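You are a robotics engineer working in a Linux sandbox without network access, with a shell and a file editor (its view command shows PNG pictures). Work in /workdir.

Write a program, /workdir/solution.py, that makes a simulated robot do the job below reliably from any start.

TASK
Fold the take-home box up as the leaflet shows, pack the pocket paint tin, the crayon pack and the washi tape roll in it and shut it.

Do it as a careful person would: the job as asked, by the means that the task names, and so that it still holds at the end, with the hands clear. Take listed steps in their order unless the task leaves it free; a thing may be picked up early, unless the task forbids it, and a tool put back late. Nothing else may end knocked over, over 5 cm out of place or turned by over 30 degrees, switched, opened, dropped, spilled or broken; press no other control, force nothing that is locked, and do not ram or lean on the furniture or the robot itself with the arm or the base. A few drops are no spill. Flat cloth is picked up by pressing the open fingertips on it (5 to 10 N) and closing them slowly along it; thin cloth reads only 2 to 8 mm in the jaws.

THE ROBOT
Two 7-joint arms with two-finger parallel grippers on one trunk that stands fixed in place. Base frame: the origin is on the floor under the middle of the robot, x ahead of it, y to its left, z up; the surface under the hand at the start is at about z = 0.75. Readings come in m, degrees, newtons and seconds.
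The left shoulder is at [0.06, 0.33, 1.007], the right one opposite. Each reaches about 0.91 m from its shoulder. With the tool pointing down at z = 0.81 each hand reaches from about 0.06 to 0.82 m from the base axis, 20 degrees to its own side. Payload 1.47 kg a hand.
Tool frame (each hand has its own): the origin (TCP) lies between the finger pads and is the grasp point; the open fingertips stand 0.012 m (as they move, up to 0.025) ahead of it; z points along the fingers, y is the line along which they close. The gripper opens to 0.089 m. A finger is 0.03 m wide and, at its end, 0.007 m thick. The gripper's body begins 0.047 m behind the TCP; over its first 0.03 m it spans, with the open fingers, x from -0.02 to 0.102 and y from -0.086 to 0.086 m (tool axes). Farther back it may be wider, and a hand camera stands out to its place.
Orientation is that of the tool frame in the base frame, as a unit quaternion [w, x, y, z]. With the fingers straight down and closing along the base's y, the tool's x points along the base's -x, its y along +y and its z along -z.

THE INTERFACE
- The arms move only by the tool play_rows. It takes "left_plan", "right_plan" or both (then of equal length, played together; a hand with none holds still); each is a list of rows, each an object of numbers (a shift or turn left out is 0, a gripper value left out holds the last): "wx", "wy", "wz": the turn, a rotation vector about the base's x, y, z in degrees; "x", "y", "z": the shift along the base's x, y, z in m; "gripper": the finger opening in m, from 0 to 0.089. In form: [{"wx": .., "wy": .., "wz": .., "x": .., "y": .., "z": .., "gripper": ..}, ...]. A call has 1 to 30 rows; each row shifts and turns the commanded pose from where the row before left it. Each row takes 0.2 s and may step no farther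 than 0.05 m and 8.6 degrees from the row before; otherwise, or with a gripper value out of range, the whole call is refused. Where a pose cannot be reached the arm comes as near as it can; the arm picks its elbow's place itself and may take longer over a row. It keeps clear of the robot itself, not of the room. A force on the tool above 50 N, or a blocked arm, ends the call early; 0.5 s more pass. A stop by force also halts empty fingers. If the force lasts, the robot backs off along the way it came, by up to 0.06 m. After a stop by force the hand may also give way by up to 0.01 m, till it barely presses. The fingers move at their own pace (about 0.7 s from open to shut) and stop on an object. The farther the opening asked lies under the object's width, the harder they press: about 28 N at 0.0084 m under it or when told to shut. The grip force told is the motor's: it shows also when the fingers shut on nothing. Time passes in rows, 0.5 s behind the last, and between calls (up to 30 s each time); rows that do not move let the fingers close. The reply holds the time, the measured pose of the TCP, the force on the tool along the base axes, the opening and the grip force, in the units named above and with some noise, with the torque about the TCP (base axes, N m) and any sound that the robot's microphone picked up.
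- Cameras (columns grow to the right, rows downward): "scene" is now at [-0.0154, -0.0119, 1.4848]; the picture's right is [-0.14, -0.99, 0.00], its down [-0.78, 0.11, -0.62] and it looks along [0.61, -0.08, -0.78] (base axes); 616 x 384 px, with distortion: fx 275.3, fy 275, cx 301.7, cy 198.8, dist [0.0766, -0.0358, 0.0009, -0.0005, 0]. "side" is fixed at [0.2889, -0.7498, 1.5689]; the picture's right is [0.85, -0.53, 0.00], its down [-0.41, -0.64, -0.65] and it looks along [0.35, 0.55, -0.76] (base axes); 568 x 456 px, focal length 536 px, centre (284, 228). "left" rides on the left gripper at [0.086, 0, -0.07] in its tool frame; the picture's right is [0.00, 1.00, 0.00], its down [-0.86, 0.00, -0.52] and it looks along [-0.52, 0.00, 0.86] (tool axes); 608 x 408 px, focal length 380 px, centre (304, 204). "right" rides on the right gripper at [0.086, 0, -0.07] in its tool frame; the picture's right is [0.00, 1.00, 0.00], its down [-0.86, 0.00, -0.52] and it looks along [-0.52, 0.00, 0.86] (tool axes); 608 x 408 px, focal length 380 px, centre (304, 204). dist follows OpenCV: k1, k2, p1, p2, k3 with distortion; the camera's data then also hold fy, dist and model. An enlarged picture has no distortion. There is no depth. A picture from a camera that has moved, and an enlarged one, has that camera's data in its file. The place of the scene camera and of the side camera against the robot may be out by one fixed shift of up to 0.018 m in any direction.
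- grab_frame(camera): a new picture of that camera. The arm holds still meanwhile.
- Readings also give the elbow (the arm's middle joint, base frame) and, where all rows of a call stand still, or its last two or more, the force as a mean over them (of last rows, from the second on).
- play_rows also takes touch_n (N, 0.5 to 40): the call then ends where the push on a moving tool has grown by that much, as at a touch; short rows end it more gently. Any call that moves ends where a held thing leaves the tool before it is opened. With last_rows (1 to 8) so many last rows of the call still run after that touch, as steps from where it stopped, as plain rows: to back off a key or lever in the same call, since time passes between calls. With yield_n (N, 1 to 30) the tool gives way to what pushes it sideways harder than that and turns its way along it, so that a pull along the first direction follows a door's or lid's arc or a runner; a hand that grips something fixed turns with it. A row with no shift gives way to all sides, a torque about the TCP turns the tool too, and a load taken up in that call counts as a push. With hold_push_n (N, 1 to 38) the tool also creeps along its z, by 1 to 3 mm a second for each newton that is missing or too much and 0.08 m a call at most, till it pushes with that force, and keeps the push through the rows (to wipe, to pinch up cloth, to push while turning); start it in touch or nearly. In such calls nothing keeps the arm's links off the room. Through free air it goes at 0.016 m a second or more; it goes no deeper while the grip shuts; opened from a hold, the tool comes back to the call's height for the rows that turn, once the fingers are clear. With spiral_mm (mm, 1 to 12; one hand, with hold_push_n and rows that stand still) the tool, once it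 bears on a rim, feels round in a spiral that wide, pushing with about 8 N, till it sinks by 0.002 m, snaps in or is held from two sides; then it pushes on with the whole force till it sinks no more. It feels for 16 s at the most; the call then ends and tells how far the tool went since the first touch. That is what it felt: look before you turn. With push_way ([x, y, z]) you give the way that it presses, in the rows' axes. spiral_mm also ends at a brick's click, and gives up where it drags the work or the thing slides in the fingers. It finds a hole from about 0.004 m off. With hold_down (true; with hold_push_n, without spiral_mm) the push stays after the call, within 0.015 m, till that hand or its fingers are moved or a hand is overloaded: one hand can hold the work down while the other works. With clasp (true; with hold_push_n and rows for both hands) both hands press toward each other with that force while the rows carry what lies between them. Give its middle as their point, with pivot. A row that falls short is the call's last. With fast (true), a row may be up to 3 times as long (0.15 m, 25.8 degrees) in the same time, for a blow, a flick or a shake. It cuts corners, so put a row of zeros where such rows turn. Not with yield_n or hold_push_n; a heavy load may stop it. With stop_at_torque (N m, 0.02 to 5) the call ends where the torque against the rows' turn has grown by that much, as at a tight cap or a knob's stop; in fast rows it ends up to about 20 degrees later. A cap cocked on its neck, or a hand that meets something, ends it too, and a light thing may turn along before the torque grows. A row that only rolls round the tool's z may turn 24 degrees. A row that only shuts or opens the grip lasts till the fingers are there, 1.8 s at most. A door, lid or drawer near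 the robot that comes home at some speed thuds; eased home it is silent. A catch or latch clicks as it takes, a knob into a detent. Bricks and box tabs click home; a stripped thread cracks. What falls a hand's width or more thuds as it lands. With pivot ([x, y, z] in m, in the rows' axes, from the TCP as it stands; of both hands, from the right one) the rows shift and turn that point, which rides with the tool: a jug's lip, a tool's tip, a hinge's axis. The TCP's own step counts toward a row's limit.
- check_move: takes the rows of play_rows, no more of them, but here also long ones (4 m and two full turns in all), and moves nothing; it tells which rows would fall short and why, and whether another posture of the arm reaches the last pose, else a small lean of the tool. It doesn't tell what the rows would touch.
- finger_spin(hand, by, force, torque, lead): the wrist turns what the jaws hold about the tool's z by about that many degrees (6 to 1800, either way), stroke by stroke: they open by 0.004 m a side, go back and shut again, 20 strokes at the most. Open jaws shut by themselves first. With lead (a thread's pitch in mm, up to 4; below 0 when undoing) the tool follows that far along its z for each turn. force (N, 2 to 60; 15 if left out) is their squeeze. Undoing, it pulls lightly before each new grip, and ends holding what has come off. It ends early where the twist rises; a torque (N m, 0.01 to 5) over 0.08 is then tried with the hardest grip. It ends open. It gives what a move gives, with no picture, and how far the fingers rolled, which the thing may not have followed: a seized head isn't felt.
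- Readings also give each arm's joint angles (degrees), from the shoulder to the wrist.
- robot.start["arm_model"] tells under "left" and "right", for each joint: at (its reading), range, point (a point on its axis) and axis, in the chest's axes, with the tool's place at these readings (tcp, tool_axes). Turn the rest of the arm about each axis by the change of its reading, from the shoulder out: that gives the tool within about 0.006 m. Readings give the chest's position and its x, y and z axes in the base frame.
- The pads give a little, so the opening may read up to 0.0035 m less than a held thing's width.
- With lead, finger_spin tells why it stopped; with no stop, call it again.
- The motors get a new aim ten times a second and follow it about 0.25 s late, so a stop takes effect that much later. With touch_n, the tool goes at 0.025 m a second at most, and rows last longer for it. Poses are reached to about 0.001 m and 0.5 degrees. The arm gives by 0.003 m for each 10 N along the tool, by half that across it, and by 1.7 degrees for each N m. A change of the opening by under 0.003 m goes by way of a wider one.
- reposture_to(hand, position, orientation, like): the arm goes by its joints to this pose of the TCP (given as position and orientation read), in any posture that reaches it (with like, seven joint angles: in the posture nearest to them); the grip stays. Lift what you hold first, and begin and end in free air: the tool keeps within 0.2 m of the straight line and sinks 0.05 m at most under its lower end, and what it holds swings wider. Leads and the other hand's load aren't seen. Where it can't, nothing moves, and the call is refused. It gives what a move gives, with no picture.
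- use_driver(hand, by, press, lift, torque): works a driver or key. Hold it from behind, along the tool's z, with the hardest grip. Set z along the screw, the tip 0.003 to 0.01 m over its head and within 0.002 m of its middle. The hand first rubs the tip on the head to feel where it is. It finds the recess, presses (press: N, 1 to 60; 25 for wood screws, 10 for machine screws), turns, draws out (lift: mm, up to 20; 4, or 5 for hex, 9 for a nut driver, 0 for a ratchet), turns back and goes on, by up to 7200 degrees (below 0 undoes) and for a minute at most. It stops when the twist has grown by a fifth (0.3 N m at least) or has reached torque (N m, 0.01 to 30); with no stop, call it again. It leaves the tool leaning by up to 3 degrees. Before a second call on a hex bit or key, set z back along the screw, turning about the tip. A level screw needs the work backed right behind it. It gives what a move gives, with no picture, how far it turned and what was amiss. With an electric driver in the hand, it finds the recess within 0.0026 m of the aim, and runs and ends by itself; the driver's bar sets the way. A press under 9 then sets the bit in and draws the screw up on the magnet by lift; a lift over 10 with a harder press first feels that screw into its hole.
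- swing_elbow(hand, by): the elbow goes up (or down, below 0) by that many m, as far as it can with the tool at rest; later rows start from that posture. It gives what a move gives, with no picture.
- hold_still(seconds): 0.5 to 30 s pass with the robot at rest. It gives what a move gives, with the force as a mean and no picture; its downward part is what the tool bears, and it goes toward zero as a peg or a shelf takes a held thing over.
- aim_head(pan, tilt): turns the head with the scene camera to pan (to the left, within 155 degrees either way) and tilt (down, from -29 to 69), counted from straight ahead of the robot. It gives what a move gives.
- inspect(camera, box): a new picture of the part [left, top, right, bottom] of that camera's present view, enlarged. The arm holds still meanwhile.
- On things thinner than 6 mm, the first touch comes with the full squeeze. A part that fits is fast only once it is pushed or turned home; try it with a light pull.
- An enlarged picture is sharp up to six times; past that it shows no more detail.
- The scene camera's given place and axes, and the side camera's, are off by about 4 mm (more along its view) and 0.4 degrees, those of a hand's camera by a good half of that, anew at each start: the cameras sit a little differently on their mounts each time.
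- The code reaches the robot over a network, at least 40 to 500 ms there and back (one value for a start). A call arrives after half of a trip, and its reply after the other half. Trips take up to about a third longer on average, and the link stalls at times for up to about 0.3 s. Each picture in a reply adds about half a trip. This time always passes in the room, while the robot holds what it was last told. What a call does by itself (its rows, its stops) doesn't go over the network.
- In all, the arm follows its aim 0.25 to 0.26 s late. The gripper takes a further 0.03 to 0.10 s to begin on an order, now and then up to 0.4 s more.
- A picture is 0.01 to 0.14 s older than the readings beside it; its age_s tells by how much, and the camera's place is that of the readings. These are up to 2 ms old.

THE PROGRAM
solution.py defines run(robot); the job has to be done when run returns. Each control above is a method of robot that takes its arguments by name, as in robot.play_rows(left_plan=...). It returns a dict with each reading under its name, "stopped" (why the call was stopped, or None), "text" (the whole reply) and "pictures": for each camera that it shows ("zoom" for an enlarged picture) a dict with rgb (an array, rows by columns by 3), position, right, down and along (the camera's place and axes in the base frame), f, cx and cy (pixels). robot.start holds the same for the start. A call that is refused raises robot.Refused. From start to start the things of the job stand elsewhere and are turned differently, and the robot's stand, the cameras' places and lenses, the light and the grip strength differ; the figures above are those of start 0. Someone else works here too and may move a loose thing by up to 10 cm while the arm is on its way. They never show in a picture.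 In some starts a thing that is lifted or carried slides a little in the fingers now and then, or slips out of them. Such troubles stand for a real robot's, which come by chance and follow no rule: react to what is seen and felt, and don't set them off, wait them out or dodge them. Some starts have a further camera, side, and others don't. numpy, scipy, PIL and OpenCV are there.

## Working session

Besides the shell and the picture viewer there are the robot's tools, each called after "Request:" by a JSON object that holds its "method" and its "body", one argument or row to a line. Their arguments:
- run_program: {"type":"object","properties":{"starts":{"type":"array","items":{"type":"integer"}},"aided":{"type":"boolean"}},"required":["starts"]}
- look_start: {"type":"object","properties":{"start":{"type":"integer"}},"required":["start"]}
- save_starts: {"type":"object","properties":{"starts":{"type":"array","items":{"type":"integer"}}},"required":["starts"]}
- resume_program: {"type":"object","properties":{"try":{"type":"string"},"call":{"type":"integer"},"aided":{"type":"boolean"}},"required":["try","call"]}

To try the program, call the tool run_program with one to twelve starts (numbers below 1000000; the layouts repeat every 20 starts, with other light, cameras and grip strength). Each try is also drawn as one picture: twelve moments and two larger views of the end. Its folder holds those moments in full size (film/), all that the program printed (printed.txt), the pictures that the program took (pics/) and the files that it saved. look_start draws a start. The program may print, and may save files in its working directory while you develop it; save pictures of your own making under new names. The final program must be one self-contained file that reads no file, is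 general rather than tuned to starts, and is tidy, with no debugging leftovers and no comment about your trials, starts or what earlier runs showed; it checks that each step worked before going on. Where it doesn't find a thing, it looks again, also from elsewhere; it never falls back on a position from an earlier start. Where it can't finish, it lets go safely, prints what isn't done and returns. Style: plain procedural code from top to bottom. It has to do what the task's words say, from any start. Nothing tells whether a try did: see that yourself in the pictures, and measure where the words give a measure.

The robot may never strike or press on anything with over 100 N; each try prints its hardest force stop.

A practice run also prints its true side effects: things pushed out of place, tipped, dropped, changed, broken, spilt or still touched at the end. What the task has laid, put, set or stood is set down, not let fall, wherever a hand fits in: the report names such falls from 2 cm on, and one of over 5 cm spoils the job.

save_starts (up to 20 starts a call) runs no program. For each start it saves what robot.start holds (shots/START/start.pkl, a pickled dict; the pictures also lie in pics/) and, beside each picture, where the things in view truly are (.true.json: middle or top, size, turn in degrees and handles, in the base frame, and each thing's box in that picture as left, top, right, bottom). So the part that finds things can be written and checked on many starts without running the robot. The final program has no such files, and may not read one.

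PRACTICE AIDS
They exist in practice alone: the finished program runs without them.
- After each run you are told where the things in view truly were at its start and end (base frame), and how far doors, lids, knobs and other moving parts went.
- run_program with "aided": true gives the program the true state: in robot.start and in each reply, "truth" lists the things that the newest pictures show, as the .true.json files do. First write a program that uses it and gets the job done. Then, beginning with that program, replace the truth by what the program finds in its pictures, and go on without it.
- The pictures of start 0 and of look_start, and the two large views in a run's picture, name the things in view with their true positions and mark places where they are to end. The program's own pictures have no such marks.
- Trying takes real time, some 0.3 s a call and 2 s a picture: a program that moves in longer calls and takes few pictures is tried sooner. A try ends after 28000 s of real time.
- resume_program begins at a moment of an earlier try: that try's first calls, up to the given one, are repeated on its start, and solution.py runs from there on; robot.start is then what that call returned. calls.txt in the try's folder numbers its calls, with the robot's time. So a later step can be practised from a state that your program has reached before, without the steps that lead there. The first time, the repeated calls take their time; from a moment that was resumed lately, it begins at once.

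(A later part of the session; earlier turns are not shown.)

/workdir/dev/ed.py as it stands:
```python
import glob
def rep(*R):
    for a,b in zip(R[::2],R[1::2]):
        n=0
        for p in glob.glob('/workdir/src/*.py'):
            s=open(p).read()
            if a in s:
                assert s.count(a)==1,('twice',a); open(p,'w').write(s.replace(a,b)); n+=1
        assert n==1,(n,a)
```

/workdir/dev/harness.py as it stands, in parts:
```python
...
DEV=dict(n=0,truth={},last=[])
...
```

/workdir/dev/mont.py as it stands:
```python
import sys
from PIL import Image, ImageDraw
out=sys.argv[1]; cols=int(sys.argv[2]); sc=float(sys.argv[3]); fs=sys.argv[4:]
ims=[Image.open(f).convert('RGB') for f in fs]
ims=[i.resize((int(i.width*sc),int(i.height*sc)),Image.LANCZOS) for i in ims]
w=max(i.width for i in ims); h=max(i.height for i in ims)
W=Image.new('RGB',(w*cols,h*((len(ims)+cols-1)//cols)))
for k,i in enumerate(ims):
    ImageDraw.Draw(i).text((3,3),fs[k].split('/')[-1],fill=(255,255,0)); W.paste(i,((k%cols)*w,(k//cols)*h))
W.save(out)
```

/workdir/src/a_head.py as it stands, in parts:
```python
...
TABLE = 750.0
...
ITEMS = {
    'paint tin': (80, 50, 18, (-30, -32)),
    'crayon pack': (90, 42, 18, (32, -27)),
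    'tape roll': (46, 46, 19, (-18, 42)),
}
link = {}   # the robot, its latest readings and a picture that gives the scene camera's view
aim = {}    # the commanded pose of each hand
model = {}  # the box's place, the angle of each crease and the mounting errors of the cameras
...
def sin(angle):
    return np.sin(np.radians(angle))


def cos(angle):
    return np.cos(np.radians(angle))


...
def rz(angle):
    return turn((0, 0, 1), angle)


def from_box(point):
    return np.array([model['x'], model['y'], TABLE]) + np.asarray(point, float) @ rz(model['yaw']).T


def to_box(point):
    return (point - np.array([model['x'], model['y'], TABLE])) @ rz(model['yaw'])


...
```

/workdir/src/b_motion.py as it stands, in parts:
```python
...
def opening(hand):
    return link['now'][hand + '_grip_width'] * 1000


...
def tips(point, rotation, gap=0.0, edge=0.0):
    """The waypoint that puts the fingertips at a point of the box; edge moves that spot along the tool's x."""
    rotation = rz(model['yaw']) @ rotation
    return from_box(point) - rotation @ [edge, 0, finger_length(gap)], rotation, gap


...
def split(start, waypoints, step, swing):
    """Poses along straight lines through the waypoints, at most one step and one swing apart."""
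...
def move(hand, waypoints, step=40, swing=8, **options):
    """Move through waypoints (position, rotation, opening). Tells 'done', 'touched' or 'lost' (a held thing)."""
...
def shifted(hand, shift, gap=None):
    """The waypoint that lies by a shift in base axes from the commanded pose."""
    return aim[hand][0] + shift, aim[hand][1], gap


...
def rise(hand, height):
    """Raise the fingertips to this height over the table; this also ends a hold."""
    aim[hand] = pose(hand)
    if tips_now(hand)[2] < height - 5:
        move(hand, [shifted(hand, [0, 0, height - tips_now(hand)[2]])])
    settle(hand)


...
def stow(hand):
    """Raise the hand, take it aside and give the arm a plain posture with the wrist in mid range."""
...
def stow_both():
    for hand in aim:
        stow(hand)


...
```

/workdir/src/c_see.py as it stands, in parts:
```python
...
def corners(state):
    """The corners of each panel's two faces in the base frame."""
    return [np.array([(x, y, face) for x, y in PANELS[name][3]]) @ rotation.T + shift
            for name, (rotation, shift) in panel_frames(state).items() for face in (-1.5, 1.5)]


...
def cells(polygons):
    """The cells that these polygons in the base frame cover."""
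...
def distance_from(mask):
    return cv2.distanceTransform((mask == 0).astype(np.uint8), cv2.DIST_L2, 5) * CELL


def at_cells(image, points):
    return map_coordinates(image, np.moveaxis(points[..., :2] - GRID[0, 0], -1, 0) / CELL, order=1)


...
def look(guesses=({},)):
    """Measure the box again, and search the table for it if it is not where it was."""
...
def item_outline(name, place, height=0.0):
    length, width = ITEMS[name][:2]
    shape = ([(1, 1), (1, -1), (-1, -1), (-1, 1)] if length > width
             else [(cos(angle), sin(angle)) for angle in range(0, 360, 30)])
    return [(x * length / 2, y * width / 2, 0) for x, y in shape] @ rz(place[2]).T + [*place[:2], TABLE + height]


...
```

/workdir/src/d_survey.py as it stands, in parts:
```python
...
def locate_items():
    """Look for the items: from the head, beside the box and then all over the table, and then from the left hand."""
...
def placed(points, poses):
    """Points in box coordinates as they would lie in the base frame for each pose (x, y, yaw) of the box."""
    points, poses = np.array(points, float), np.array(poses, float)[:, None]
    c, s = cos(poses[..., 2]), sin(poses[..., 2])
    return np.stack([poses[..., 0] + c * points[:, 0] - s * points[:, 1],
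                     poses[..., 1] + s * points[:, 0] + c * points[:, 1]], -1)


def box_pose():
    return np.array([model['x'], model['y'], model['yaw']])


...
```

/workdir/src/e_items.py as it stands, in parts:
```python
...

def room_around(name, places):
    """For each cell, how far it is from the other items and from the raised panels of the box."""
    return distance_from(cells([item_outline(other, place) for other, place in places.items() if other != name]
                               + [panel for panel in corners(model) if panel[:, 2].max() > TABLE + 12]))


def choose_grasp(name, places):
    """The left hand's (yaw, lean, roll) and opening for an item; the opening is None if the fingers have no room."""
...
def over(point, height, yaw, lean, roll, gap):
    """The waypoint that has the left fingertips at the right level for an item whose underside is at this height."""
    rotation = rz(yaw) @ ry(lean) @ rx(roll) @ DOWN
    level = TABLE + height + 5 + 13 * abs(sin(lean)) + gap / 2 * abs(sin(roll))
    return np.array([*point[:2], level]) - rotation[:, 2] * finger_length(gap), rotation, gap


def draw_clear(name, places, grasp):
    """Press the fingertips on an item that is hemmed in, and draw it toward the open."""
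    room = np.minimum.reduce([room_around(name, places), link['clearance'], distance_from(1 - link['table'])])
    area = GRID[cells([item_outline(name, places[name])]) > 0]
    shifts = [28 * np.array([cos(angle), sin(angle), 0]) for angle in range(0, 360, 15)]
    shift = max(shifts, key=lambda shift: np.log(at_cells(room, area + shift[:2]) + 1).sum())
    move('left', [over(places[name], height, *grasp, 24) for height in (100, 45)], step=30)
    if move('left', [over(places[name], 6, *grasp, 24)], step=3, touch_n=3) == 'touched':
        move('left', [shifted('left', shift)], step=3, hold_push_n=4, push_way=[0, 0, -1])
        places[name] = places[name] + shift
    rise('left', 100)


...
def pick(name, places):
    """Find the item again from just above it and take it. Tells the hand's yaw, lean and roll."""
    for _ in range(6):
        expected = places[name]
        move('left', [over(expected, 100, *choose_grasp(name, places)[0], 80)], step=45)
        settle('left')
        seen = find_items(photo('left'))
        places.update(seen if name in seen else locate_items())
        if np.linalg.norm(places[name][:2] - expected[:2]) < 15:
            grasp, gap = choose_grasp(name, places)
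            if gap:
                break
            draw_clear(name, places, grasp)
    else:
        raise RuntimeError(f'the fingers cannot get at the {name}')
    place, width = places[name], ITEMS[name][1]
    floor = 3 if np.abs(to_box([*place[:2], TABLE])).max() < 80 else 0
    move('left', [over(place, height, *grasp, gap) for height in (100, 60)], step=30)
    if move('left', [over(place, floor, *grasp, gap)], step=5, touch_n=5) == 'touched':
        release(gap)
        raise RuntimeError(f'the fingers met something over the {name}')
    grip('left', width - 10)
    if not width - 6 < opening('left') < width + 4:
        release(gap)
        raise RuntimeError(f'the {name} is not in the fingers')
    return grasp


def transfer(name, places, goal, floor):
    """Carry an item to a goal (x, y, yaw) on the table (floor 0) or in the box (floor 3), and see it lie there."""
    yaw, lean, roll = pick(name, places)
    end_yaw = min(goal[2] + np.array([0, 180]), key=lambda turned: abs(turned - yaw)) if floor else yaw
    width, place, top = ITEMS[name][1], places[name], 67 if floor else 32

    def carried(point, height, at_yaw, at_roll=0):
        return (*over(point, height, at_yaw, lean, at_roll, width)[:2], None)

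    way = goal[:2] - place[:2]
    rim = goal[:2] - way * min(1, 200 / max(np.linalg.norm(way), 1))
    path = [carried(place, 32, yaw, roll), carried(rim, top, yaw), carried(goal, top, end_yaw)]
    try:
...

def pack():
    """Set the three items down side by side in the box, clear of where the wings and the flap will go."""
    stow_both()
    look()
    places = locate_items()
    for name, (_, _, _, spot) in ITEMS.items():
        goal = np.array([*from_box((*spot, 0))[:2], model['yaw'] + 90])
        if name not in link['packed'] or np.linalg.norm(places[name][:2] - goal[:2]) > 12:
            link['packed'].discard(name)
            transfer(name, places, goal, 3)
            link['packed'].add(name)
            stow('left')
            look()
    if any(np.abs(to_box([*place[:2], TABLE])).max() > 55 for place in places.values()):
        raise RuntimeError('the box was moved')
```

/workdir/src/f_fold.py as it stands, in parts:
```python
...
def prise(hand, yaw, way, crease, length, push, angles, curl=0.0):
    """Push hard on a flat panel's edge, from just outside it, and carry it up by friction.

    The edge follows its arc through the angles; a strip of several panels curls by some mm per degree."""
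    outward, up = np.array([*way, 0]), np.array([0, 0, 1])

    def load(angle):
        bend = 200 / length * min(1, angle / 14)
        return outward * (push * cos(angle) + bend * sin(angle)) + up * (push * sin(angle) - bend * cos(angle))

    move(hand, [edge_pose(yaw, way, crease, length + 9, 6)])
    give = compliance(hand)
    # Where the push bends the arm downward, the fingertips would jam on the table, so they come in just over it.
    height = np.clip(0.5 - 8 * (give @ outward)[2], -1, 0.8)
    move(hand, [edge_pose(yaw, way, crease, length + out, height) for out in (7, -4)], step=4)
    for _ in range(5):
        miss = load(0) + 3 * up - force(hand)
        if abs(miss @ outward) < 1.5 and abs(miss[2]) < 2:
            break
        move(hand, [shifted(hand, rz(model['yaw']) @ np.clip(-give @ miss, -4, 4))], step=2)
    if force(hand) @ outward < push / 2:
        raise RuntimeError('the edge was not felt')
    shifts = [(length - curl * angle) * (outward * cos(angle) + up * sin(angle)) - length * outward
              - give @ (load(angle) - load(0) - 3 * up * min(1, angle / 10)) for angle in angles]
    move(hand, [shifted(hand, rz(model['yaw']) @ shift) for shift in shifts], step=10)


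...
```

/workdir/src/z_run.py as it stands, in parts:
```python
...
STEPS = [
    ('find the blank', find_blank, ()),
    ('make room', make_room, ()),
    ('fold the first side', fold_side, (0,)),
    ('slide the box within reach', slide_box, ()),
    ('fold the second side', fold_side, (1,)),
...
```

```bash
cd /workdir && PYTHONPATH=dev python - <<'EOF'
from ed import rep
rep('''    """Move through waypoints (position, rotation, opening). Tells 'done', 'touched' or 'lost' (a held thing)."""
    poses, outcome = split(aim[hand], waypoints, step, swing), 'done'
''','''    """Move through waypoints (position, rotation, opening). Tells whether a touch ended the move early."""
    poses = split(aim[hand], waypoints, step, swing)
''',
"            return 'touched'\n","            return True\n",
'''            poses, outcome = poses[int(re.search(r'row (\\d+)', stopped)[1]) - 1:], 'lost'
''','''            poses = poses[int(re.search(r'row (\\d+)', stopped)[1]) - 1:]
''',
"    return outcome\n","    return False\n",
"if move(hand, [tips((0, y, -3), rotation, gap)], touch_n=3) != 'touched':","if not move(hand, [tips((0, y, -3), rotation, gap)], touch_n=3):",
"step=3, touch_n=3) == 'touched':","step=3, touch_n=3):",
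"step=5, touch_n=5) == 'touched':","step=5, touch_n=5):",
'''        if (move('left', path, step=20) == 'lost'
                or move('left', [carried(goal, floor - 7, end_yaw)], step=4, touch_n=3) == 'lost'):
            raise RuntimeError(f'the {name} slipped out')
''','''        move('left', path, step=20)
        if opening('left') > width - 6:
            move('left', [carried(goal, floor - 7, end_yaw)], step=4, touch_n=3)
        if opening('left') <= width - 6:
            raise RuntimeError(f'the {name} slipped out')
''')
EOF
grep -n "touched\|'lost'" src/*.py
cat > dev/x3.py <<'EOF'
_pack=pack
def drag(name,places,shift):
    grasp=choose_grasp(name,places)[0]
    move('left', [over(places[name], height, *grasp, 24) for height in (100, 45)], step=30)
    move('left', [over(places[name], 6, *grasp, 24)], step=3, touch_n=3)
    move('left', [shifted('left', np.array([*shift,0]))], step=3, hold_push_n=4, push_way=[0, 0, -1])
    rise('left',100); old=places[name]; places.update(locate_items()); b=box_pose(); look(); print('drag',name,shift,places[name]-old,'box',box_pose()-b)
def scene():
    if not DEV.get('set'):
        DEV['set']=1
        stow_both(); look(); P=locate_items(); R=rz(model['yaw'])[:2,:2]
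        if model['x']>500:
            transfer('tape roll',P,from_box((20,150,0))[:2],0); drag('tape roll',P,R@[0,-37])
            t=P['paint tin']; n=rz(t[2])[:2,1]; n=n*np.sign(n@(np.array([480,300])-t[:2]))
            transfer('crayon pack',P,np.array([*(t[:2]+n*66),t[2]]),0.01) if 0 else None
            global ITEMS
            g=np.array([*(t[:2]+n*64),t[2]])
            try: transfer('crayon pack',P,g,0.01)
            except RuntimeError as e: print(e)
            drag('crayon pack',P,-n*16)
        else:
            transfer('paint tin',P,np.array([*from_box((-30,0,0))[:2],model['yaw']+90]),3); drag('paint tin',P,R@[-22,30])
        print(P)
    _pack()
STEPS[12]=('pack',scene,())
EOF
python dev/build.py dev first=12 last=12 from=078_start22,078_start30 extra=dev/x3.py; grep -h "work" runs/078_start{22,30,25,29}/printed.txt
```

```text
resume 078_start22 call 436
resume 078_start30 call 344
  work [520. -60.   0.]
  work [480. -90.   2.]
  work [ 460. -100.    0.]
  work [ 470. -100.    0.]
```

Request:
{"method": "resume_program", "body": {
  "try": "078_start22",
  "call": 436,
  "aided": true
}}

```text
start 22: the program ran to its end; ended at 1129 s after 141 calls; force stops 4, the hardest at 50 N; side effects: none; picture: runs/087_start22/film.png
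truly, at the start (base frame, m): take-home box middle [0.533, -0.229, 0.751], turned -164.0 degrees; pocket paint tin middle [0.55, 0.133, 0.759], turned -97.0 degrees; take-home box inside top [0.533, -0.231, 0.753], turned -164.0 degrees; crayon pack middle [0.7, -0.055, 0.759], turned -79.0 degrees; washi tape roll middle [0.468, 0.024, 0.759], turned -5.0 degrees; take-home box right side middle [0.429, -0.259, 0.751], turned to -0.0 degrees (shut 90.0, open 0.0); take-home box right front ear middle [0.398, -0.151, 0.751], turned to -0.0 degrees (shut 90.0, open 0.0); take-home box front wall middle [0.502, -0.121, 0.751], turned to -0.0 degrees (shut 90.0, open 0.0); take-home box right back ear middle [0.46, -0.367, 0.751], turned to 0.0 degrees (shut 90.0, open 0.0); take-home box wall top middle [0.493, -0.092, 0.751], turned to -0.0 degrees (shut 90.0, open 0.0); take-home box back wall middle [0.564, -0.338, 0.751], turned to -0.0 degrees (shut 90.0, open 0.0); take-home box inner wall middle [0.485, -0.063, 0.751], turned to -0.0 degrees (shut 90.0, open 0.0); take-home box left side middle [0.637, -0.2, 0.751], turned to -0.0 degrees (shut 90.0, open 0.0); take-home box left front ear middle [0.606, -0.091, 0.751], turned to -0.0 degrees (shut 90.0, open 0.0); take-home box left back ear middle [0.668, -0.308, 0.751], turned to 0.0 degrees (shut 90.0, open 0.0); take-home box right lid wing middle [0.501, -0.472, 0.751], turned to 0.0 degrees (shut 90.0, open 0.0)
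truly, at the end (base frame, m): take-home box middle [0.524, -0.06, 0.751], turned -180.0 degrees; pocket paint tin middle [0.489, -0.095, 0.762], turned -89.0 degrees; take-home box inside top [0.524, -0.062, 0.753], turned -180.0 degrees; crayon pack middle [0.558, -0.089, 0.762], turned -90.0 degrees; washi tape roll middle [0.505, -0.02, 0.762], turned -5.0 degrees; take-home box lid flap middle [0.526, -0.338, 0.875], turned to 56.6 degrees (shut 90.0, open 0.0); take-home box right lid wing middle [0.448, -0.26, 0.831], turned to 89.1 degrees (shut 90.0, open 0.0); take-home box lid middle [0.526, -0.267, 0.811], turned to 11.2 degrees (shut 90.0, open 0.0); take-home box left lid wing middle [0.601, -0.259, 0.831], turned to 93.4 degrees (shut 90.0, open 0.0)
truly, parts that move: take-home box right side turns from 90 (shut) to 0 (open) degrees: -0 at the start, -0 to 158.6 on the way, 89.7 at the end; take-home box right front ear turns from 90 (shut) to 0 (open) degrees: -0 at the start, -69.3 to 155.2 on the way, 89.6 at the end; take-home box front wall turns from 90 (shut) to 0 (open) degrees: -0 at the start, -0 to 90.7 on the way, 89.5 at the end; take-home box right back ear turns from 90 (shut) to 0 (open) degrees: 0 at the start, -69.2 to 164 on the way, 95.4 at the end; take-home box wall top turns from 90 (shut) to 0 (open) degrees: -0 at the start, -0 to 121.4 on the way, 93.9 at the end; take-home box back wall turns from 90 (shut) to 0 (open) degrees: -0 at the start, -0 to 38.7 on the way, 19.6 at the end; take-home box inner wall turns from 90 (shut) to 0 (open) degrees: -0 at the start, -0.1 to 109 on the way, 85.3 at the end; take-home box left side turns from 90 (shut) to 0 (open) degrees: -0 at the start, -0 to 159.6 on the way, 89.7 at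 the end
drag tape roll [  0.1 -37. ] [  3.4 -31.4  26.6] box [ 0.1 -0.2 -0. ]
drag crayon pack [15.9 -2. ] [16.3  0.1  0.4] box [-0.   0.1  0. ]
{'paint tin': array([551.2, 261.5,  82.4]), 'crayon pack': array([502.9, 269.4,  83. ]), 'tape roll': array([548.7,  56.9, 180. ])}
The box is folded, packed and shut.
```

Request:
{"method": "resume_program", "body": {
  "try": "078_start30",
  "call": 344,
  "aided": true
}}

```text
start 30: the program ran to its end; ended at 877 s after 150 calls; force stops 0; side effects: none; picture: runs/088_start30/film.png
truly, at the start (base frame, m): take-home box middle [0.516, -0.171, 0.751], turned 155.0 degrees; pocket paint tin middle [0.467, 0.125, 0.759], turned -51.0 degrees; take-home box inside top [0.515, -0.172, 0.753], turned 155.0 degrees; crayon pack middle [0.692, 0.108, 0.759], turned -137.0 degrees; washi tape roll middle [0.629, 0.201, 0.759], turned 63.0 degrees; take-home box right side middle [0.417, -0.125, 0.751], turned to -0.0 degrees (shut 90.0, open 0.0); take-home box right back ear middle [0.37, -0.227, 0.751], turned to 0.0 degrees (shut 90.0, open 0.0); take-home box back wall middle [0.468, -0.273, 0.751], turned to -0.0 degrees (shut 90.0, open 0.0); take-home box right front ear middle [0.465, -0.023, 0.751], turned to -0.0 degrees (shut 90.0, open 0.0); take-home box right lid wing middle [0.332, -0.333, 0.751], turned to 0.0 degrees (shut 90.0, open 0.0); take-home box front wall middle [0.563, -0.068, 0.751], turned to -0.0 degrees (shut 90.0, open 0.0); take-home box lid middle [0.422, -0.371, 0.751], turned to 0.0 degrees (shut 90.0, open 0.0); take-home box left side middle [0.614, -0.216, 0.751], turned to -0.0 degrees (shut 90.0, open 0.0); take-home box left back ear middle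 [0.566, -0.318, 0.751], turned to 0.0 degrees (shut 90.0, open 0.0); take-home box wall top middle [0.576, -0.041, 0.751], turned to -0.0 degrees (shut 90.0, open 0.0); take-home box inner wall middle [0.588, -0.014, 0.751], turned to -0.0 degrees (shut 90.0, open 0.0)
truly, at the end (base frame, m): take-home box middle [0.472, -0.088, 0.751], turned -178.0 degrees; pocket paint tin middle [0.443, -0.079, 0.762], turned -88.0 degrees; take-home box inside top [0.472, -0.09, 0.753], turned -178.0 degrees; crayon pack middle [0.692, 0.108, 0.759], turned -137.0 degrees; washi tape roll middle [0.629, 0.201, 0.759], turned 63.0 degrees; take-home box lid flap middle [0.482, -0.36, 0.883], turned to 58.3 degrees (shut 90.0, open 0.0); take-home box right lid wing middle [0.401, -0.287, 0.836], turned to 85.9 degrees (shut 90.0, open 0.0); take-home box lid middle [0.479, -0.292, 0.817], turned to 9.3 degrees (shut 90.0, open 0.0); take-home box left lid wing middle [0.556, -0.281, 0.836], turned to 89.0 degrees (shut 90.0, open 0.0); take-home box right back ear middle [0.423, -0.175, 0.778], turned to 87.3 degrees (shut 90.0, open 0.0); take-home box back wall middle [0.476, -0.199, 0.762], turned to 23.4 degrees (shut 90.0, open 0.0)
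truly, parts that move: take-home box right side turns from 90 (shut) to 0 (open) degrees: -0 at the start, -0 to 158.6 on the way, 89.2 at the end; take-home box right back ear turns from 90 (shut) to 0 (open) degrees: 0 at the start, -69.6 to 164.5 on the way, 87.3 at the end; take-home box back wall turns from 90 (shut) to 0 (open) degrees: -0 at the start, -0 to 45 on the way, 23.4 at the end; take-home box right front ear turns from 90 (shut) to 0 (open) degrees: -0 at the start, -69.6 to 155.1 on the way, 89.6 at the end; take-home box right lid wing turns from 90 (shut) to 0 (open) degrees: 0 at the start, 0 to 160 on the way, 85.9 at the end; take-home box front wall turns from 90 (shut) to 0 (open) degrees: -0 at the start, -0 to 90.6 on the way, 89.5 at the end; take-home box lid turns from 90 (shut) to 0 (open) degrees: 0 at the start, -0.3 to 20.9 on the way, 9.3 at the end; take-home box left side turns from 90 (shut) to 0 (open) degrees: -0 at the start, -0 to 155.7 on the way, 89.2 at the end
drag paint tin [-22.8  29.4] [-23.8  26.8  -0.2] box [-4.9  1.3  0.2]
{'paint tin': array([420.5, -64.5,  91.5]), 'crayon pack': array([693. , 109.6,  43.7]), 'tape roll': array([629.9, 204.5,  51.5])}
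Could not pack: the fingers met something over the paint tin.
Could not pack: the fingers met something over the paint tin.
Could not pack: the fingers met something over the paint tin.
Could not pack: the fingers met something over the paint tin.
Could not pack: the fingers met something over the paint tin.
Not done: pack.
```

```bash
cd /workdir && grep -n "draw_clear" runs/087_start22/trace.txt | cut -c1-140; sed -n '14,48p' runs/088_start30/trace.txt | cut -c1-140; ls runs/088_start30/pics | grep png | head -30 | tr '\n' ' '
```

```text
55:505 t992 pick.draw_clear:800 L[ 31.8 321.6  50.1] F[ 1. -0.  0.] g24.5/0
56:506 t996 pick.draw_clear:801 L[ 31.4 321.7  18.2] F[ 0. -1.  1.] g24.5/0 STOP stopped in row 12 (left hand): the force on the tool change
57:507 t998 pick.draw_clear:802 L[ 59.2 315.4  18.2] F[-1.  1.  4.] g24.5/0
58:508 t1000 draw_clear.rise:218 L[ 58.3 315.3  98.4] F[-0. -0.  0.] g24.5/0
362 t681 release.grip:199 L[-31.7  -1.    7.5] F[0. 0. 0.] g57.2/0
363 t682 transfer.release:810 L[-32.4  -0.7  33.1] F[ 1.  0. -0.] g57.2/0
364 t683 release.rise:218 L[-32.3  -0.1 113.8] F[1. 0. 0.] g57.2/0
365 t685 rise.settle:210 L[-32.5  -0.4 113.5] F[ 0.  0. -1.] g57.2/0
366 t686 scene.transfer:869 L[-29.5   0.8 115.2] F[-0. -0. -1.] g80.3/0
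367 t687 transfer.settle:210 L[-29.7   1.  115.2] F[ 0. -0. -1.] g80.3/0
369 t689 scene.drag:1450 L[-34.6  -1.8  50.4] F[-0. -0.  0.] g23.9/0
370 t692 scene.drag:1451 L[-33.7  -2.3  21.1] F[-0. -1.  1.] g23.9/0 STOP stopped in row 12 (left hand): the force on the tool changed
371 t695 scene.drag:1452 L[-55.8  25.5  21. ] F[ 2. -2.  3.] g23.9/0
372 t696 drag.rise:218 L[-57.1  28.9  95.9] F[ 0. -0. -1.] g23.9/0
373 t697 rise.settle:210 L[-56.6  28.3  96.2] F[-0.  1. -1.] g23.9/0
374 t698 stow.rise:218 L[-55.7  29.5 119.9] F[ 0. -0.  0.] g23.9/0
375 t700 rise.settle:210 L[-55.5  29.4 120. ] F[-0.  0. -1.] g23.9/0
376 t703 stow_both.stow:233 L[-137.9  519.7  265.6] F[ 0.  0. -0.] g23.9/0
377 t704 stow.grip:199 L[-138.   519.5  266.5] F[ 1. -0.  0.] g0.0/16
378 t705 stow_both.stow:239 L[-134.5  522.3  265.8] F[ 0. -0.  0.] g0.0/16
386 t713 locate_ite.approach:252 L[  2.    0.3 239.9] F[-1.  0.  0.] g88.6/0
387 t715 locate_ite.settle:210 L[  1.7  -0.4 238.9] F[0. 0. 0.] g88.6/0
389 t716 rise.settle:210 L[  1.8  -0.4 239. ] F[1. 0. 0.] g88.6/0
390 t720 locate_ite.stow:233 L[-136.7  522.4  277.8] F[-1.  0. -0.] g88.6/0
391 t722 stow.grip:199 L[-136.8  522.3  266.1] F[ 0. -0. -0.] g0.0/17
392 t722 locate_ite.stow:239 L[-134.   522.4  265.6] F[-1.  0. -0.] g0.0/16
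402 t732 locate_ite.approach:252 L[ -0.9  -0.4 238.5] F[-0. -0. -0.] g88.4/0
403 t734 locate_ite.settle:210 L[ -1.3  -1.6 238.2] F[ 0. -1.  1.] g88.4/0
405 t735 rise.settle:210 L[ -1.2  -1.3 237.4] F[-1.  0.  0.] g88.4/0
406 t739 locate_ite.stow:233 L[-127.1  523.1  278.5] F[-0.  0. -1.] g88.4/0
407 t741 stow.grip:199 L[-127.   523.   266.5] F[ 0. -0. -0.] g0.0/17
408 t743 locate_ite.stow:239 L[-127.2  521.   265.7] F[-0.  1. -0.] g0.0/17
409 t746 transfer.pick:818 L[-55.4  26.1 104.9] F[-0. -0. -1.] g80.5/0
410 t747 pick.settle:210 L[-55.3  26.5 105. ] F[1. 0. 0.] g80.5/0
412 t749 pick.draw_clear:800 L[-49.8  25.5  51.1] F[-0. -0.  0.] g23.4/0
413 t752 pick.draw_clear:801 L[-47.7  21.2  21.2] F[-1. -0.  0.] g23.4/0 STOP stopped in row 12 (left hand): the force on the tool changed
414 t755 pick.draw_clear:802 L[-24.9   7.   21.1] F[-1.  0.  3.] g23.4/0
415 t756 draw_clear.rise:218 L[-25.    6.1  98.2] F[ 1. -0. -0.] g23.4/0
416 t757 rise.settle:210 L[-24.8   5.7  98.5] F[0. 0. 1.] g23.4/0
394_zoom.png 395_scene.png 402_zoom.png 403_zoom.png 406_left.png 419_left.png 430_zoom.png 431_zoom.png 432_zoom.png 433_zoom.png 434_zoom.png 435_zoom.png 436_zoom.png 439_left.png 445_zoom.png 446_zoom.png 447_zoom.png 448_zoom.png 449_zoom.png 450_zoom.png 451_zoom.png 452_zoom.png 453_zoom.png 456_left.png 463_left.png 472_left.png 484_zoom.png 485_zoom.png 488_left.png 501_zoom.png 
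```

```bash
cd /workdir && sed -n '49,62p' runs/088_start30/trace.txt | cut -c1-140; cd runs/088_start30/pics;  python /workdir/dev/mont.py /workdir/pics/m.png 3 0.8 419_left.png 439_left.png 463_left.png 472_left.png 485_zoom.png 488_left.png
```

```text
417 t759 transfer.pick:818 L[-27.8  11.3 104.2] F[-0.  0.  0.] g79.6/0
418 t760 pick.settle:210 L[-27.8  11.2 104.2] F[-0.  0. -0.] g79.6/0
420 t762 transfer.pick:831 L[-29.7   9.5  65. ] F[-0. -0. -1.] g73.4/0
421 t765 transfer.pick:832 L[-25.8  10.2  12. ] F[ 0. -0.  1.] g73.4/0 STOP stopped in row 12 (left hand): the force on the tool changed
422 t766 release.grip:199 L[-26.7  10.1  12.7] F[ 1. -0.  1.] g73.4/0
423 t767 pick.release:810 L[-27.   10.2  37.7] F[ 0.  0. -1.] g73.4/0
424 t768 release.rise:218 L[-26.5  10.3 114.8] F[ 0.  1. -1.] g73.4/0
425 t769 rise.settle:210 L[-25.9  10.  115.6] F[0. 0. 0.] g73.4/0
426 t770 let_go.grip:199 L[-26.   10.  120.8] F[1. 0. 0.] g88.5/0
427 t772 rise.settle:210 L[-26.   10.  120.8] F[-0. -0.  0.] g88.5/0
428 t775 let_go.stow:233 L[-128.2  523.1  277.3] F[-1. -1. -1.] g88.5/0
429 t777 stow.grip:199 L[-127.4  522.9  265.4] F[ 0.  0. -0.] g0.0/16
430 t778 let_go.stow:239 L[-127.7  520.9  265.6] F[-1.  0.  0.] g0.0/18
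433 t782 transfer.pick:818 L[-28.5   7.5 105.4] F[ 0. -0.  1.] g79.5/0
```

View /workdir/pics/m.png

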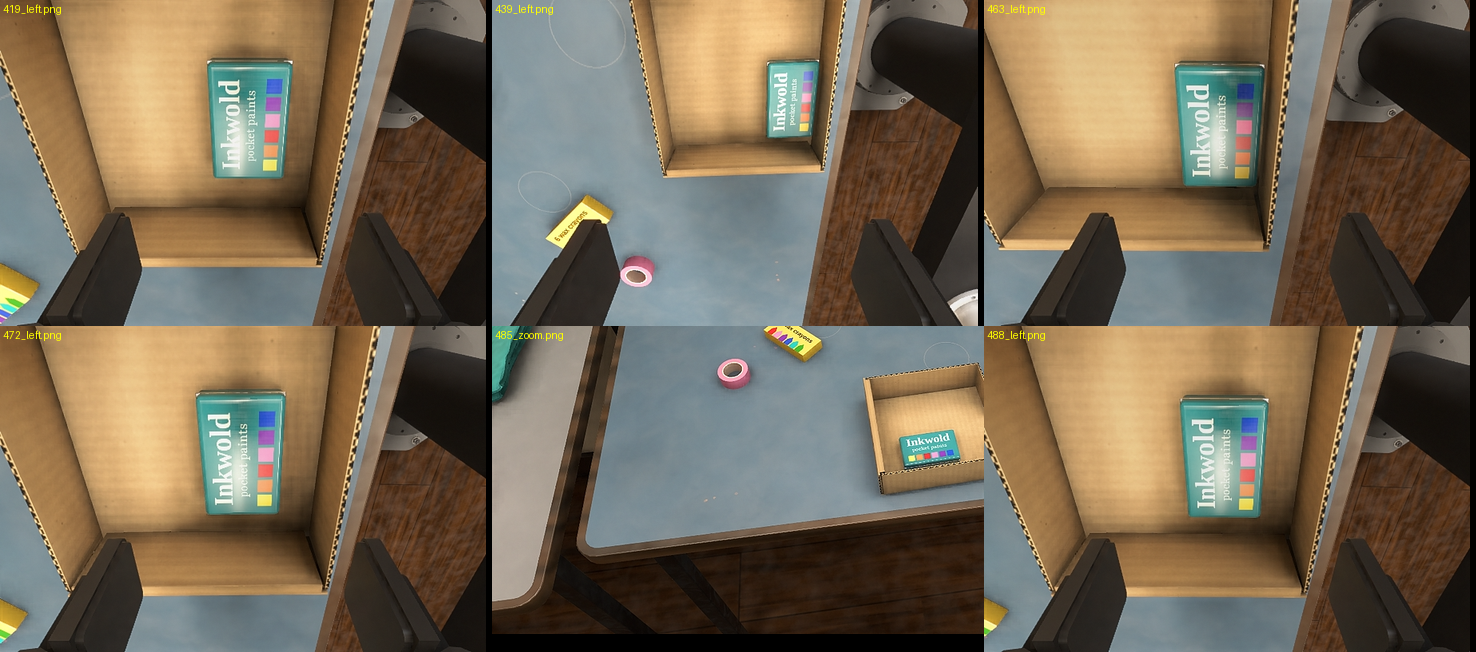

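```bash
cd /workdir && PYTHONPATH=dev python - <<'EOF'
from ed import rep
rep('''    """For each cell, how far it is from the other items and from the raised panels of the box."""
    return distance_from(cells([item_outline(other, place) for other, place in places.items() if other != name]
                               + [panel for panel in corners(model) if panel[:, 2].max() > TABLE + 12]))
''','''    """For each cell, the room that the other items and the box leave. At a wall's height the fingers are thicker."""
    others = cells([item_outline(other, place) for other, place in places.items() if other != name])
    walls = cells([panel for panel in corners(model) if panel[:, 2].max() > TABLE + 12])
    return np.minimum(distance_from(others), distance_from(walls) - 9)
''',
"np.log(at_cells(room, area + shift[:2]) + 1).sum()","np.log(at_cells(room, area + shift[:2]) + 10).sum()")
EOF
python - <<'EOF'
s=open('dev/x3.py').read()
s=s.replace("""drag('paint tin',P,R@[-22,30])""","""drag('paint tin',P,R@[-22,30])
            transfer('crayon pack',P,np.array([*from_box((25,-10,0))[:2],model['yaw']+110]),3); drag('crayon pack',P,R@[14,-14])""")
open('dev/x3.py','w').write(s)
EOF
python dev/build.py dev first=12 last=13 from=078_start22,078_start30 extra=dev/x3.py
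```

```text
resume 078_start22 call 436
resume 078_start30 call 344
```

Request:
{"method": "resume_program", "body": {
  "try": "078_start30",
  "call": 344,
  "aided": true
}}

```text
start 30: the program ran to its end; ended at 1148 s after 309 calls; force stops 0; side effects: none; picture: runs/089_start30/film.png
truly, at the start (base frame, m): take-home box middle [0.516, -0.171, 0.751], turned 155.0 degrees; pocket paint tin middle [0.467, 0.125, 0.759], turned -51.0 degrees; take-home box inside top [0.515, -0.172, 0.753], turned 155.0 degrees; crayon pack middle [0.692, 0.108, 0.759], turned -137.0 degrees; washi tape roll middle [0.629, 0.201, 0.759], turned 63.0 degrees; take-home box right side middle [0.417, -0.125, 0.751], turned to -0.0 degrees (shut 90.0, open 0.0); take-home box right back ear middle [0.37, -0.227, 0.751], turned to 0.0 degrees (shut 90.0, open 0.0); take-home box back wall middle [0.468, -0.273, 0.751], turned to -0.0 degrees (shut 90.0, open 0.0); take-home box right front ear middle [0.465, -0.023, 0.751], turned to -0.0 degrees (shut 90.0, open 0.0); take-home box right lid wing middle [0.332, -0.333, 0.751], turned to 0.0 degrees (shut 90.0, open 0.0); take-home box front wall middle [0.563, -0.068, 0.751], turned to -0.0 degrees (shut 90.0, open 0.0); take-home box lid middle [0.422, -0.371, 0.751], turned to 0.0 degrees (shut 90.0, open 0.0); take-home box left side middle [0.614, -0.216, 0.751], turned to -0.0 degrees (shut 90.0, open 0.0); take-home box left back ear middle [0.566, -0.318, 0.751], turned to 0.0 degrees (shut 90.0, open 0.0); take-home box wall top middle [0.576, -0.041, 0.751], turned to -0.0 degrees (shut 90.0, open 0.0); take-home box inner wall middle [0.588, -0.014, 0.751], turned to -0.0 degrees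 (shut 90.0, open 0.0)
truly, at the end (base frame, m): take-home box middle [0.478, -0.091, 0.751], turned -178.0 degrees; pocket paint tin middle [0.443, -0.079, 0.762], turned -87.0 degrees; take-home box inside top [0.478, -0.093, 0.753], turned -178.0 degrees; crayon pack middle [0.506, -0.097, 0.762], turned -73.0 degrees; washi tape roll middle [0.629, 0.201, 0.759], turned 63.0 degrees; take-home box lid flap middle [0.488, -0.361, 0.886], turned to 58.3 degrees (shut 90.0, open 0.0); take-home box right lid wing middle [0.407, -0.288, 0.838], turned to 85.9 degrees (shut 90.0, open 0.0); take-home box lid middle [0.486, -0.294, 0.819], turned to 9.4 degrees (shut 90.0, open 0.0); take-home box left lid wing middle [0.563, -0.283, 0.838], turned to 89.0 degrees (shut 90.0, open 0.0); take-home box right back ear middle [0.429, -0.178, 0.778], turned to 87.3 degrees (shut 90.0, open 0.0); take-home box back wall middle [0.482, -0.202, 0.762], turned to 24.3 degrees (shut 90.0, open 0.0)
truly, parts that move: take-home box right side turns from 90 (shut) to 0 (open) degrees: -0 at the start, -0 to 89.2 on the way, 89.2 at the end; take-home box right back ear turns from 90 (shut) to 0 (open) degrees: 0 at the start, 0 to 87.4 on the way, 87.3 at the end; take-home box back wall turns from 90 (shut) to 0 (open) degrees: -0 at the start, -0 to 24.8 on the way, 24.3 at the end; take-home box right front ear turns from 90 (shut) to 0 (open) degrees: -0 at the start, -0 to 89.6 on the way, 89.6 at the end; take-home box right lid wing turns from 90 (shut) to 0 (open) degrees: 0 at the start, 0 to 86 on the way, 85.9 at the end; take-home box front wall turns from 90 (shut) to 0 (open) degrees: -0 at the start, -0 to 89.5 on the way, 89.5 at the end; take-home box lid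 turns from 90 (shut) to 0 (open) degrees: 0 at the start, 0 to 10.5 on the way, 9.4 at the end; take-home box left side turns from 90 (shut) to 0 (open) degrees: -0 at the start, -0 to 89.2 on the way, 89.2 at the end
drag paint tin [-22.8  29.4] [-23.8  25.    0.6] box [-2.8  0.3  0.3]
  >> 409 left hand out of reach, approached as far as the arm can: row 8 (row 8: joint 7 at its end (1 is at the shoulder); short by 0.0 m and 8.0 degrees)
Could not pack: the left hand cannot reach there.
  >> 413 left hand out of reach, approached as far as the arm can: row 20 (row 20: the arm would meet the robot's body; short by 0.006 m and 3.0 degrees)
  >> 414 left hand out of reach, approached as far as the arm can: row 1 (row 1: the arm would meet the robot's body; short by 0.011 m and 5.0 degrees)
Could not pack: the fingers cannot get at the paint tin.
Could not pack: the fingers cannot get at the paint tin.
Could not pack: the fingers cannot get at the paint tin.
Could not pack: the fingers cannot get at the paint tin.
Not done: pack, shut the lid.
```

```bash
cd /workdir && PYTHONPATH=dev python - <<'EOF'
from ed import rep
rep('''def room_around(name, places):
    """For each cell, the room that the other items and the box leave. At a wall's height the fingers are thicker."""
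    others = cells([item_outline(other, place) for other, place in places.items() if other != name])
    walls = cells([panel for panel in corners(model) if panel[:, 2].max() > TABLE + 12])
    return np.minimum(distance_from(others), distance_from(walls) - 9)
''','''class HemmedIn(RuntimeError):
    pass


def distance_from_others(name, places):
    return distance_from(cells([item_outline(other, place) for other, place in places.items() if other != name]))


def room_around(name, places):
    """For each cell, the room that the other items and the box leave. At a wall's height the fingers are thicker."""
    walls = cells([panel for panel in corners(model) if panel[:, 2].max() > TABLE + 12])
    return np.minimum(distance_from_others(name, places), distance_from(walls) - 9)
''',
"shifts = [28 * np.array([cos(angle), sin(angle), 0]) for angle in range(0, 360, 15)]",
"shifts = [length * np.array([cos(angle), sin(angle), 0]) for angle in range(0, 360, 15) for length in (6, 16, 28)]",
"    for _ in range(6):\n        expected","    for _ in range(5):\n        expected",
"raise RuntimeError(f'the fingers cannot get at the {name}')","raise HemmedIn(f'the fingers cannot get at the {name}')",
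'''    end_yaw = min(goal[2] + np.array([0, 180]), key=lambda turned: abs(turned - yaw)) if floor else yaw
''','''    end_yaw = goal[2] + 180 * (goal[2] + 90 < yaw and goal[2] < 102) if floor else yaw
''')
s=open('src/e_items.py').read()
s=s[:s.index('def pack():')]+'''def spot_in_box(name, places):
    """The pose in the box that is nearest to the item's own spot and leaves room for it and the fingers."""
    length, width, _, spot = ITEMS[name]
    spots = [spot] + [(x, y) for x in range(-32, 33, 4) for y in range(length // 2 - 72, 66 - length // 2, 4)]
    poses = np.array([(*from_box((*point, 0))[:2], model['yaw'] + 90) for point in spots])
    needed = [(x * length / 4, y * (width / 4 + 4)) for x in range(-2, 3) for y in range(-2, 3)]
    crowding = np.maximum(3 - at_cells(distance_from_others(name, places), placed(needed, poses)), 0).sum(1)
    return poses[np.argmin(20 * crowding + np.linalg.norm(np.array(spots) - spot, axis=1))]


def lies_inside(name, places):
    """Whether an item lies in the box, clear of where the wings and the flap will go."""
    return (np.abs(to_box(item_outline(name, places[name]))[:, :2] + [0, 8]) < (73, 79)).all()


def pack():
    """Set the three items down side by side in the box."""
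    stow_both()
    look()
    places = locate_items()
    for name in ITEMS:
        if name not in link['packed'] or not lies_inside(name, places):
            with suppress(HemmedIn):
                transfer(name, places, spot_in_box(name, places), 3)
            stow('left')
            look()
            if not lies_inside(name, places):
                raise RuntimeError(f'the {name} does not lie in the box')
            link['packed'].add(name)


'''
open('src/e_items.py','w').write(s)
s=open('dev/x3.py').read()
s=s.replace("""            transfer('paint tin',P,np.array([*from_box((-30,0,0))[:2],model['yaw']+90]),3); drag('paint tin',P,R@[-22,30])
            transfer('crayon pack',P,np.array([*from_box((25,-10,0))[:2],model['yaw']+110]),3); drag('crayon pack',P,R@[14,-14])""",
"""            transfer('paint tin',P,spot_in_box('paint tin',P),3); link['packed'].add('paint tin')
            transfer('crayon pack',P,np.array([*from_box((25,15,0))[:2],model['yaw']+65]),3); drag('crayon pack',P,R@[14,4])""")
open('dev/x3.py','w').write(s)
EOF
python dev/build.py dev first=12 last=13 from=078_start22,078_start30 extra=dev/x3.py; awk 'length>120' src/*.py
```

```text
resume 078_start22 call 436
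resume 078_start30 call 344
```

Request:
{"method": "resume_program", "body": {
  "try": "078_start30",
  "call": 344,
  "aided": true
}}

```text
start 30: the program ran to its end; ended at 861 s after 111 calls; force stops 0; side effects: none; picture: runs/090_start30/film.png
truly, at the start (base frame, m): take-home box middle [0.516, -0.171, 0.751], turned 155.0 degrees; pocket paint tin middle [0.467, 0.125, 0.759], turned -51.0 degrees; take-home box inside top [0.515, -0.172, 0.753], turned 155.0 degrees; crayon pack middle [0.692, 0.108, 0.759], turned -137.0 degrees; washi tape roll middle [0.629, 0.201, 0.759], turned 63.0 degrees; take-home box right side middle [0.417, -0.125, 0.751], turned to -0.0 degrees (shut 90.0, open 0.0); take-home box right back ear middle [0.37, -0.227, 0.751], turned to 0.0 degrees (shut 90.0, open 0.0); take-home box back wall middle [0.468, -0.273, 0.751], turned to -0.0 degrees (shut 90.0, open 0.0); take-home box right front ear middle [0.465, -0.023, 0.751], turned to -0.0 degrees (shut 90.0, open 0.0); take-home box right lid wing middle [0.332, -0.333, 0.751], turned to 0.0 degrees (shut 90.0, open 0.0); take-home box front wall middle [0.563, -0.068, 0.751], turned to -0.0 degrees (shut 90.0, open 0.0); take-home box lid middle [0.422, -0.371, 0.751], turned to 0.0 degrees (shut 90.0, open 0.0); take-home box left side middle [0.614, -0.216, 0.751], turned to -0.0 degrees (shut 90.0, open 0.0); take-home box left back ear middle [0.566, -0.318, 0.751], turned to 0.0 degrees (shut 90.0, open 0.0); take-home box wall top middle [0.576, -0.041, 0.751], turned to -0.0 degrees (shut 90.0, open 0.0); take-home box inner wall middle [0.588, -0.014, 0.751], turned to -0.0 degrees (shut 90.0, open 0.0)
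truly, at the end (base frame, m): take-home box middle [0.477, -0.083, 0.751], turned -178.0 degrees; pocket paint tin middle [0.441, -0.117, 0.762], turned -87.0 degrees; take-home box inside top [0.477, -0.085, 0.753], turned -178.0 degrees; crayon pack middle [0.507, -0.107, 0.762], turned -88.0 degrees; washi tape roll middle [0.456, -0.038, 0.762], turned 18.0 degrees; take-home box right back ear middle [0.427, -0.168, 0.778], turned to 89.4 degrees (shut 90.0, open 0.0); take-home box back wall middle [0.479, -0.171, 0.778], turned to 87.6 degrees (shut 90.0, open 0.0)
truly, parts that move: take-home box right side turns from 90 (shut) to 0 (open) degrees: -0 at the start, -0 to 89.3 on the way, 89.3 at the end; take-home box right back ear turns from 90 (shut) to 0 (open) degrees: 0 at the start, 0 to 90 on the way, 89.4 at the end; take-home box back wall turns from 90 (shut) to 0 (open) degrees: -0 at the start, -0 to 90.5 on the way, 87.6 at the end; take-home box right front ear turns from 90 (shut) to 0 (open) degrees: -0 at the start, -0 to 89.6 on the way, 89.6 at the end; take-home box right lid wing turns from 90 (shut) to 0 (open) degrees: 0 at the start, 0 to 87.9 on the way, 87.9 at the end; take-home box front wall turns from 90 (shut) to 0 (open) degrees: -0 at the start, -0 to 89.5 on the way, 89.5 at the end; take-home box lid turns from 90 (shut) to 0 (open) degrees: 0 at the start, 0 to 92.2 on the way, 92.2 at the end; take-home box left side turns from 90 (shut) to 0 (open) degrees: -0 at the start, -0 to 89.3 on the way, 89.3 at the end
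Could not pack: something lies where the crayon pack is to go.
The box is folded, packed and shut.
```

```bash
cd /workdir && sed -i "s/from_box((25,15,0))\[:2\],model\['yaw'\]+65\]),3); drag('crayon pack',P,R@\[14,4\])/from_box((34,5,0))[:2],model['yaw']+78]),3); drag('crayon pack',P,R@[12,12])/" dev/x3.py && python dev/build.py dev first=12 last=13 from=078_start22,078_start30 extra=dev/x3.py; grep -n "transfer:\|release" runs/090_start30/trace.txt | sed -n 8,20p | cut -c1-150
```

```text
resume 078_start22 call 436
resume 078_start30 call 344
26:376 t706 scene.transfer:865 L[23.8 16.1 21.7] F[1. 0. 1.] g42.0/18 STOP stopped in row 15 (left hand): the force on the tool changed
27:377 t711 scene.transfer:869 L[218.8 191.2  37.8] F[-1.  0. -1.] g42.0/19
28:378 t714 scene.transfer:873 L[219.3 189.6   0.3] F[-0. -1.  0.] g42.0/18 STOP stopped in row 10 (left hand): the force on the tool changed
29:379 t715 release.grip:199 L[218.1 189.7   1.5] F[-0.  0. -0.] g49.0/0
30:380 t716 transfer.release:818 L[218.5 192.1  24.5] F[ 1. -0.  0.] g49.0/0
31:381 t717 release.rise:218 L[217.2 190.7 120.2] F[-1. -0. -0.] g49.0/0
43:396 t744 pack.transfer:863 L[ 33.9 -25.8  73.5] F[ 0. -0. -0.] g41.9/20
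44:397 t749 pack.transfer:865 L[ 31.7 -27.6   6.2] F[ 0. -0. -0.] g41.9/20 STOP stopped in row 18 (left hand): the force on the tool changed
45:398 t750 release.grip:199 L[ 31.7 -27.6   7.1] F[-0. -0. -0.] g49.3/0
46:399 t751 transfer.release:818 L[ 32.5 -27.4  32.6] F[-1. -0.  0.] g49.3/0
47:400 t752 release.rise:218 L[ 29.4 -27.1 114.8] F[-0.  0. -1.] g49.3/0
49:402 t754 pack.transfer:877 L[ 33.1 -25.8 115.5] F[ 0.  1. -0.] g80.1/0
60:416 t783 pack.transfer:863 L[-14.6  46.   73.7] F[-1. -1. -1.] g44.4/17
```

Request:
{"method": "resume_program", "body": {
  "try": "078_start30",
  "call": 344,
  "aided": true
}}

```text
start 30: the program ran to its end; ended at 914 s after 148 calls; force stops 0; side effects: none; picture: runs/091_start30/film.png
truly, at the start (base frame, m): take-home box middle [0.516, -0.171, 0.751], turned 155.0 degrees; pocket paint tin middle [0.467, 0.125, 0.759], turned -51.0 degrees; take-home box inside top [0.515, -0.172, 0.753], turned 155.0 degrees; crayon pack middle [0.692, 0.108, 0.759], turned -137.0 degrees; washi tape roll middle [0.629, 0.201, 0.759], turned 63.0 degrees; take-home box right side middle [0.417, -0.125, 0.751], turned to -0.0 degrees (shut 90.0, open 0.0); take-home box right back ear middle [0.37, -0.227, 0.751], turned to 0.0 degrees (shut 90.0, open 0.0); take-home box back wall middle [0.468, -0.273, 0.751], turned to -0.0 degrees (shut 90.0, open 0.0); take-home box right front ear middle [0.465, -0.023, 0.751], turned to -0.0 degrees (shut 90.0, open 0.0); take-home box right lid wing middle [0.332, -0.333, 0.751], turned to 0.0 degrees (shut 90.0, open 0.0); take-home box front wall middle [0.563, -0.068, 0.751], turned to -0.0 degrees (shut 90.0, open 0.0); take-home box lid middle [0.422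, -0.371, 0.751], turned to 0.0 degrees (shut 90.0, open 0.0); take-home box left side middle [0.614, -0.216, 0.751], turned to -0.0 degrees (shut 90.0, open 0.0); take-home box left back ear middle [0.566, -0.318, 0.751], turned to 0.0 degrees (shut 90.0, open 0.0); take-home box wall top middle [0.576, -0.041, 0.751], turned to -0.0 degrees (shut 90.0, open 0.0); take-home box inner wall middle [0.588, -0.014, 0.751], turned to -0.0 degrees (shut 90.0, open 0.0)
truly, at the end (base frame, m): take-home box middle [0.48, -0.087, 0.751], turned -179.0 degrees; pocket paint tin middle [0.449, -0.12, 0.762], turned -89.0 degrees; take-home box inside top [0.48, -0.089, 0.753], turned -179.0 degrees; crayon pack middle [0.511, -0.088, 0.762], turned -102.0 degrees; washi tape roll middle [0.455, -0.047, 0.762], turned 17.0 degrees; take-home box right back ear middle [0.429, -0.171, 0.778], turned to 89.5 degrees (shut 90.0, open 0.0); take-home box back wall middle [0.481, -0.174, 0.778], turned to 87.9 degrees (shut 90.0, open 0.0)
truly, parts that move: take-home box right side turns from 90 (shut) to 0 (open) degrees: -0 at the start, -0 to 89.3 on the way, 89.3 at the end; take-home box right back ear turns from 90 (shut) to 0 (open) degrees: 0 at the start, 0 to 90 on the way, 89.5 at the end; take-home box back wall turns from 90 (shut) to 0 (open) degrees: -0 at the start, -0 to 90.5 on the way, 87.9 at the end; take-home box right front ear turns from 90 (shut) to 0 (open) degrees: -0 at the start, -0 to 89.6 on the way, 89.6 at the end; take-home box right lid wing turns from 90 (shut) to 0 (open) degrees: 0 at the start, 0 to 87.9 on the way, 87.9 at the end; take-home box front wall turns from 90 (shut) to 0 (open) degrees: -0 at the start, -0 to 89.5 on the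 way, 89.5 at the end; take-home box lid turns from 90 (shut) to 0 (open) degrees: 0 at the start, 0 to 92 on the way, 92 at the end; take-home box left side turns from 90 (shut) to 0 (open) degrees: -0 at the start, -0 to 89.3 on the way, 89.3 at the end
drag crayon pack [11.7 12.3] [ 7.3  7.5 -1. ] box [-0.4  0.3 -0.3]
{'paint tin': array([ 447.5, -121.3,   91.2]), 'crayon pack': array([523.4, -71.3,  78.7]), 'tape roll': array([627.7, 202.8,  20. ])}
The box is folded, packed and shut.
```

```bash
cd /workdir && python dev/build.py final && wc -l solution.py && python -m pyflakes solution.py 2>&1 | head; cp solution.py dev/final_v1.py
```

```text
1374 solution.py
python3.13: No module named pyflakes
```

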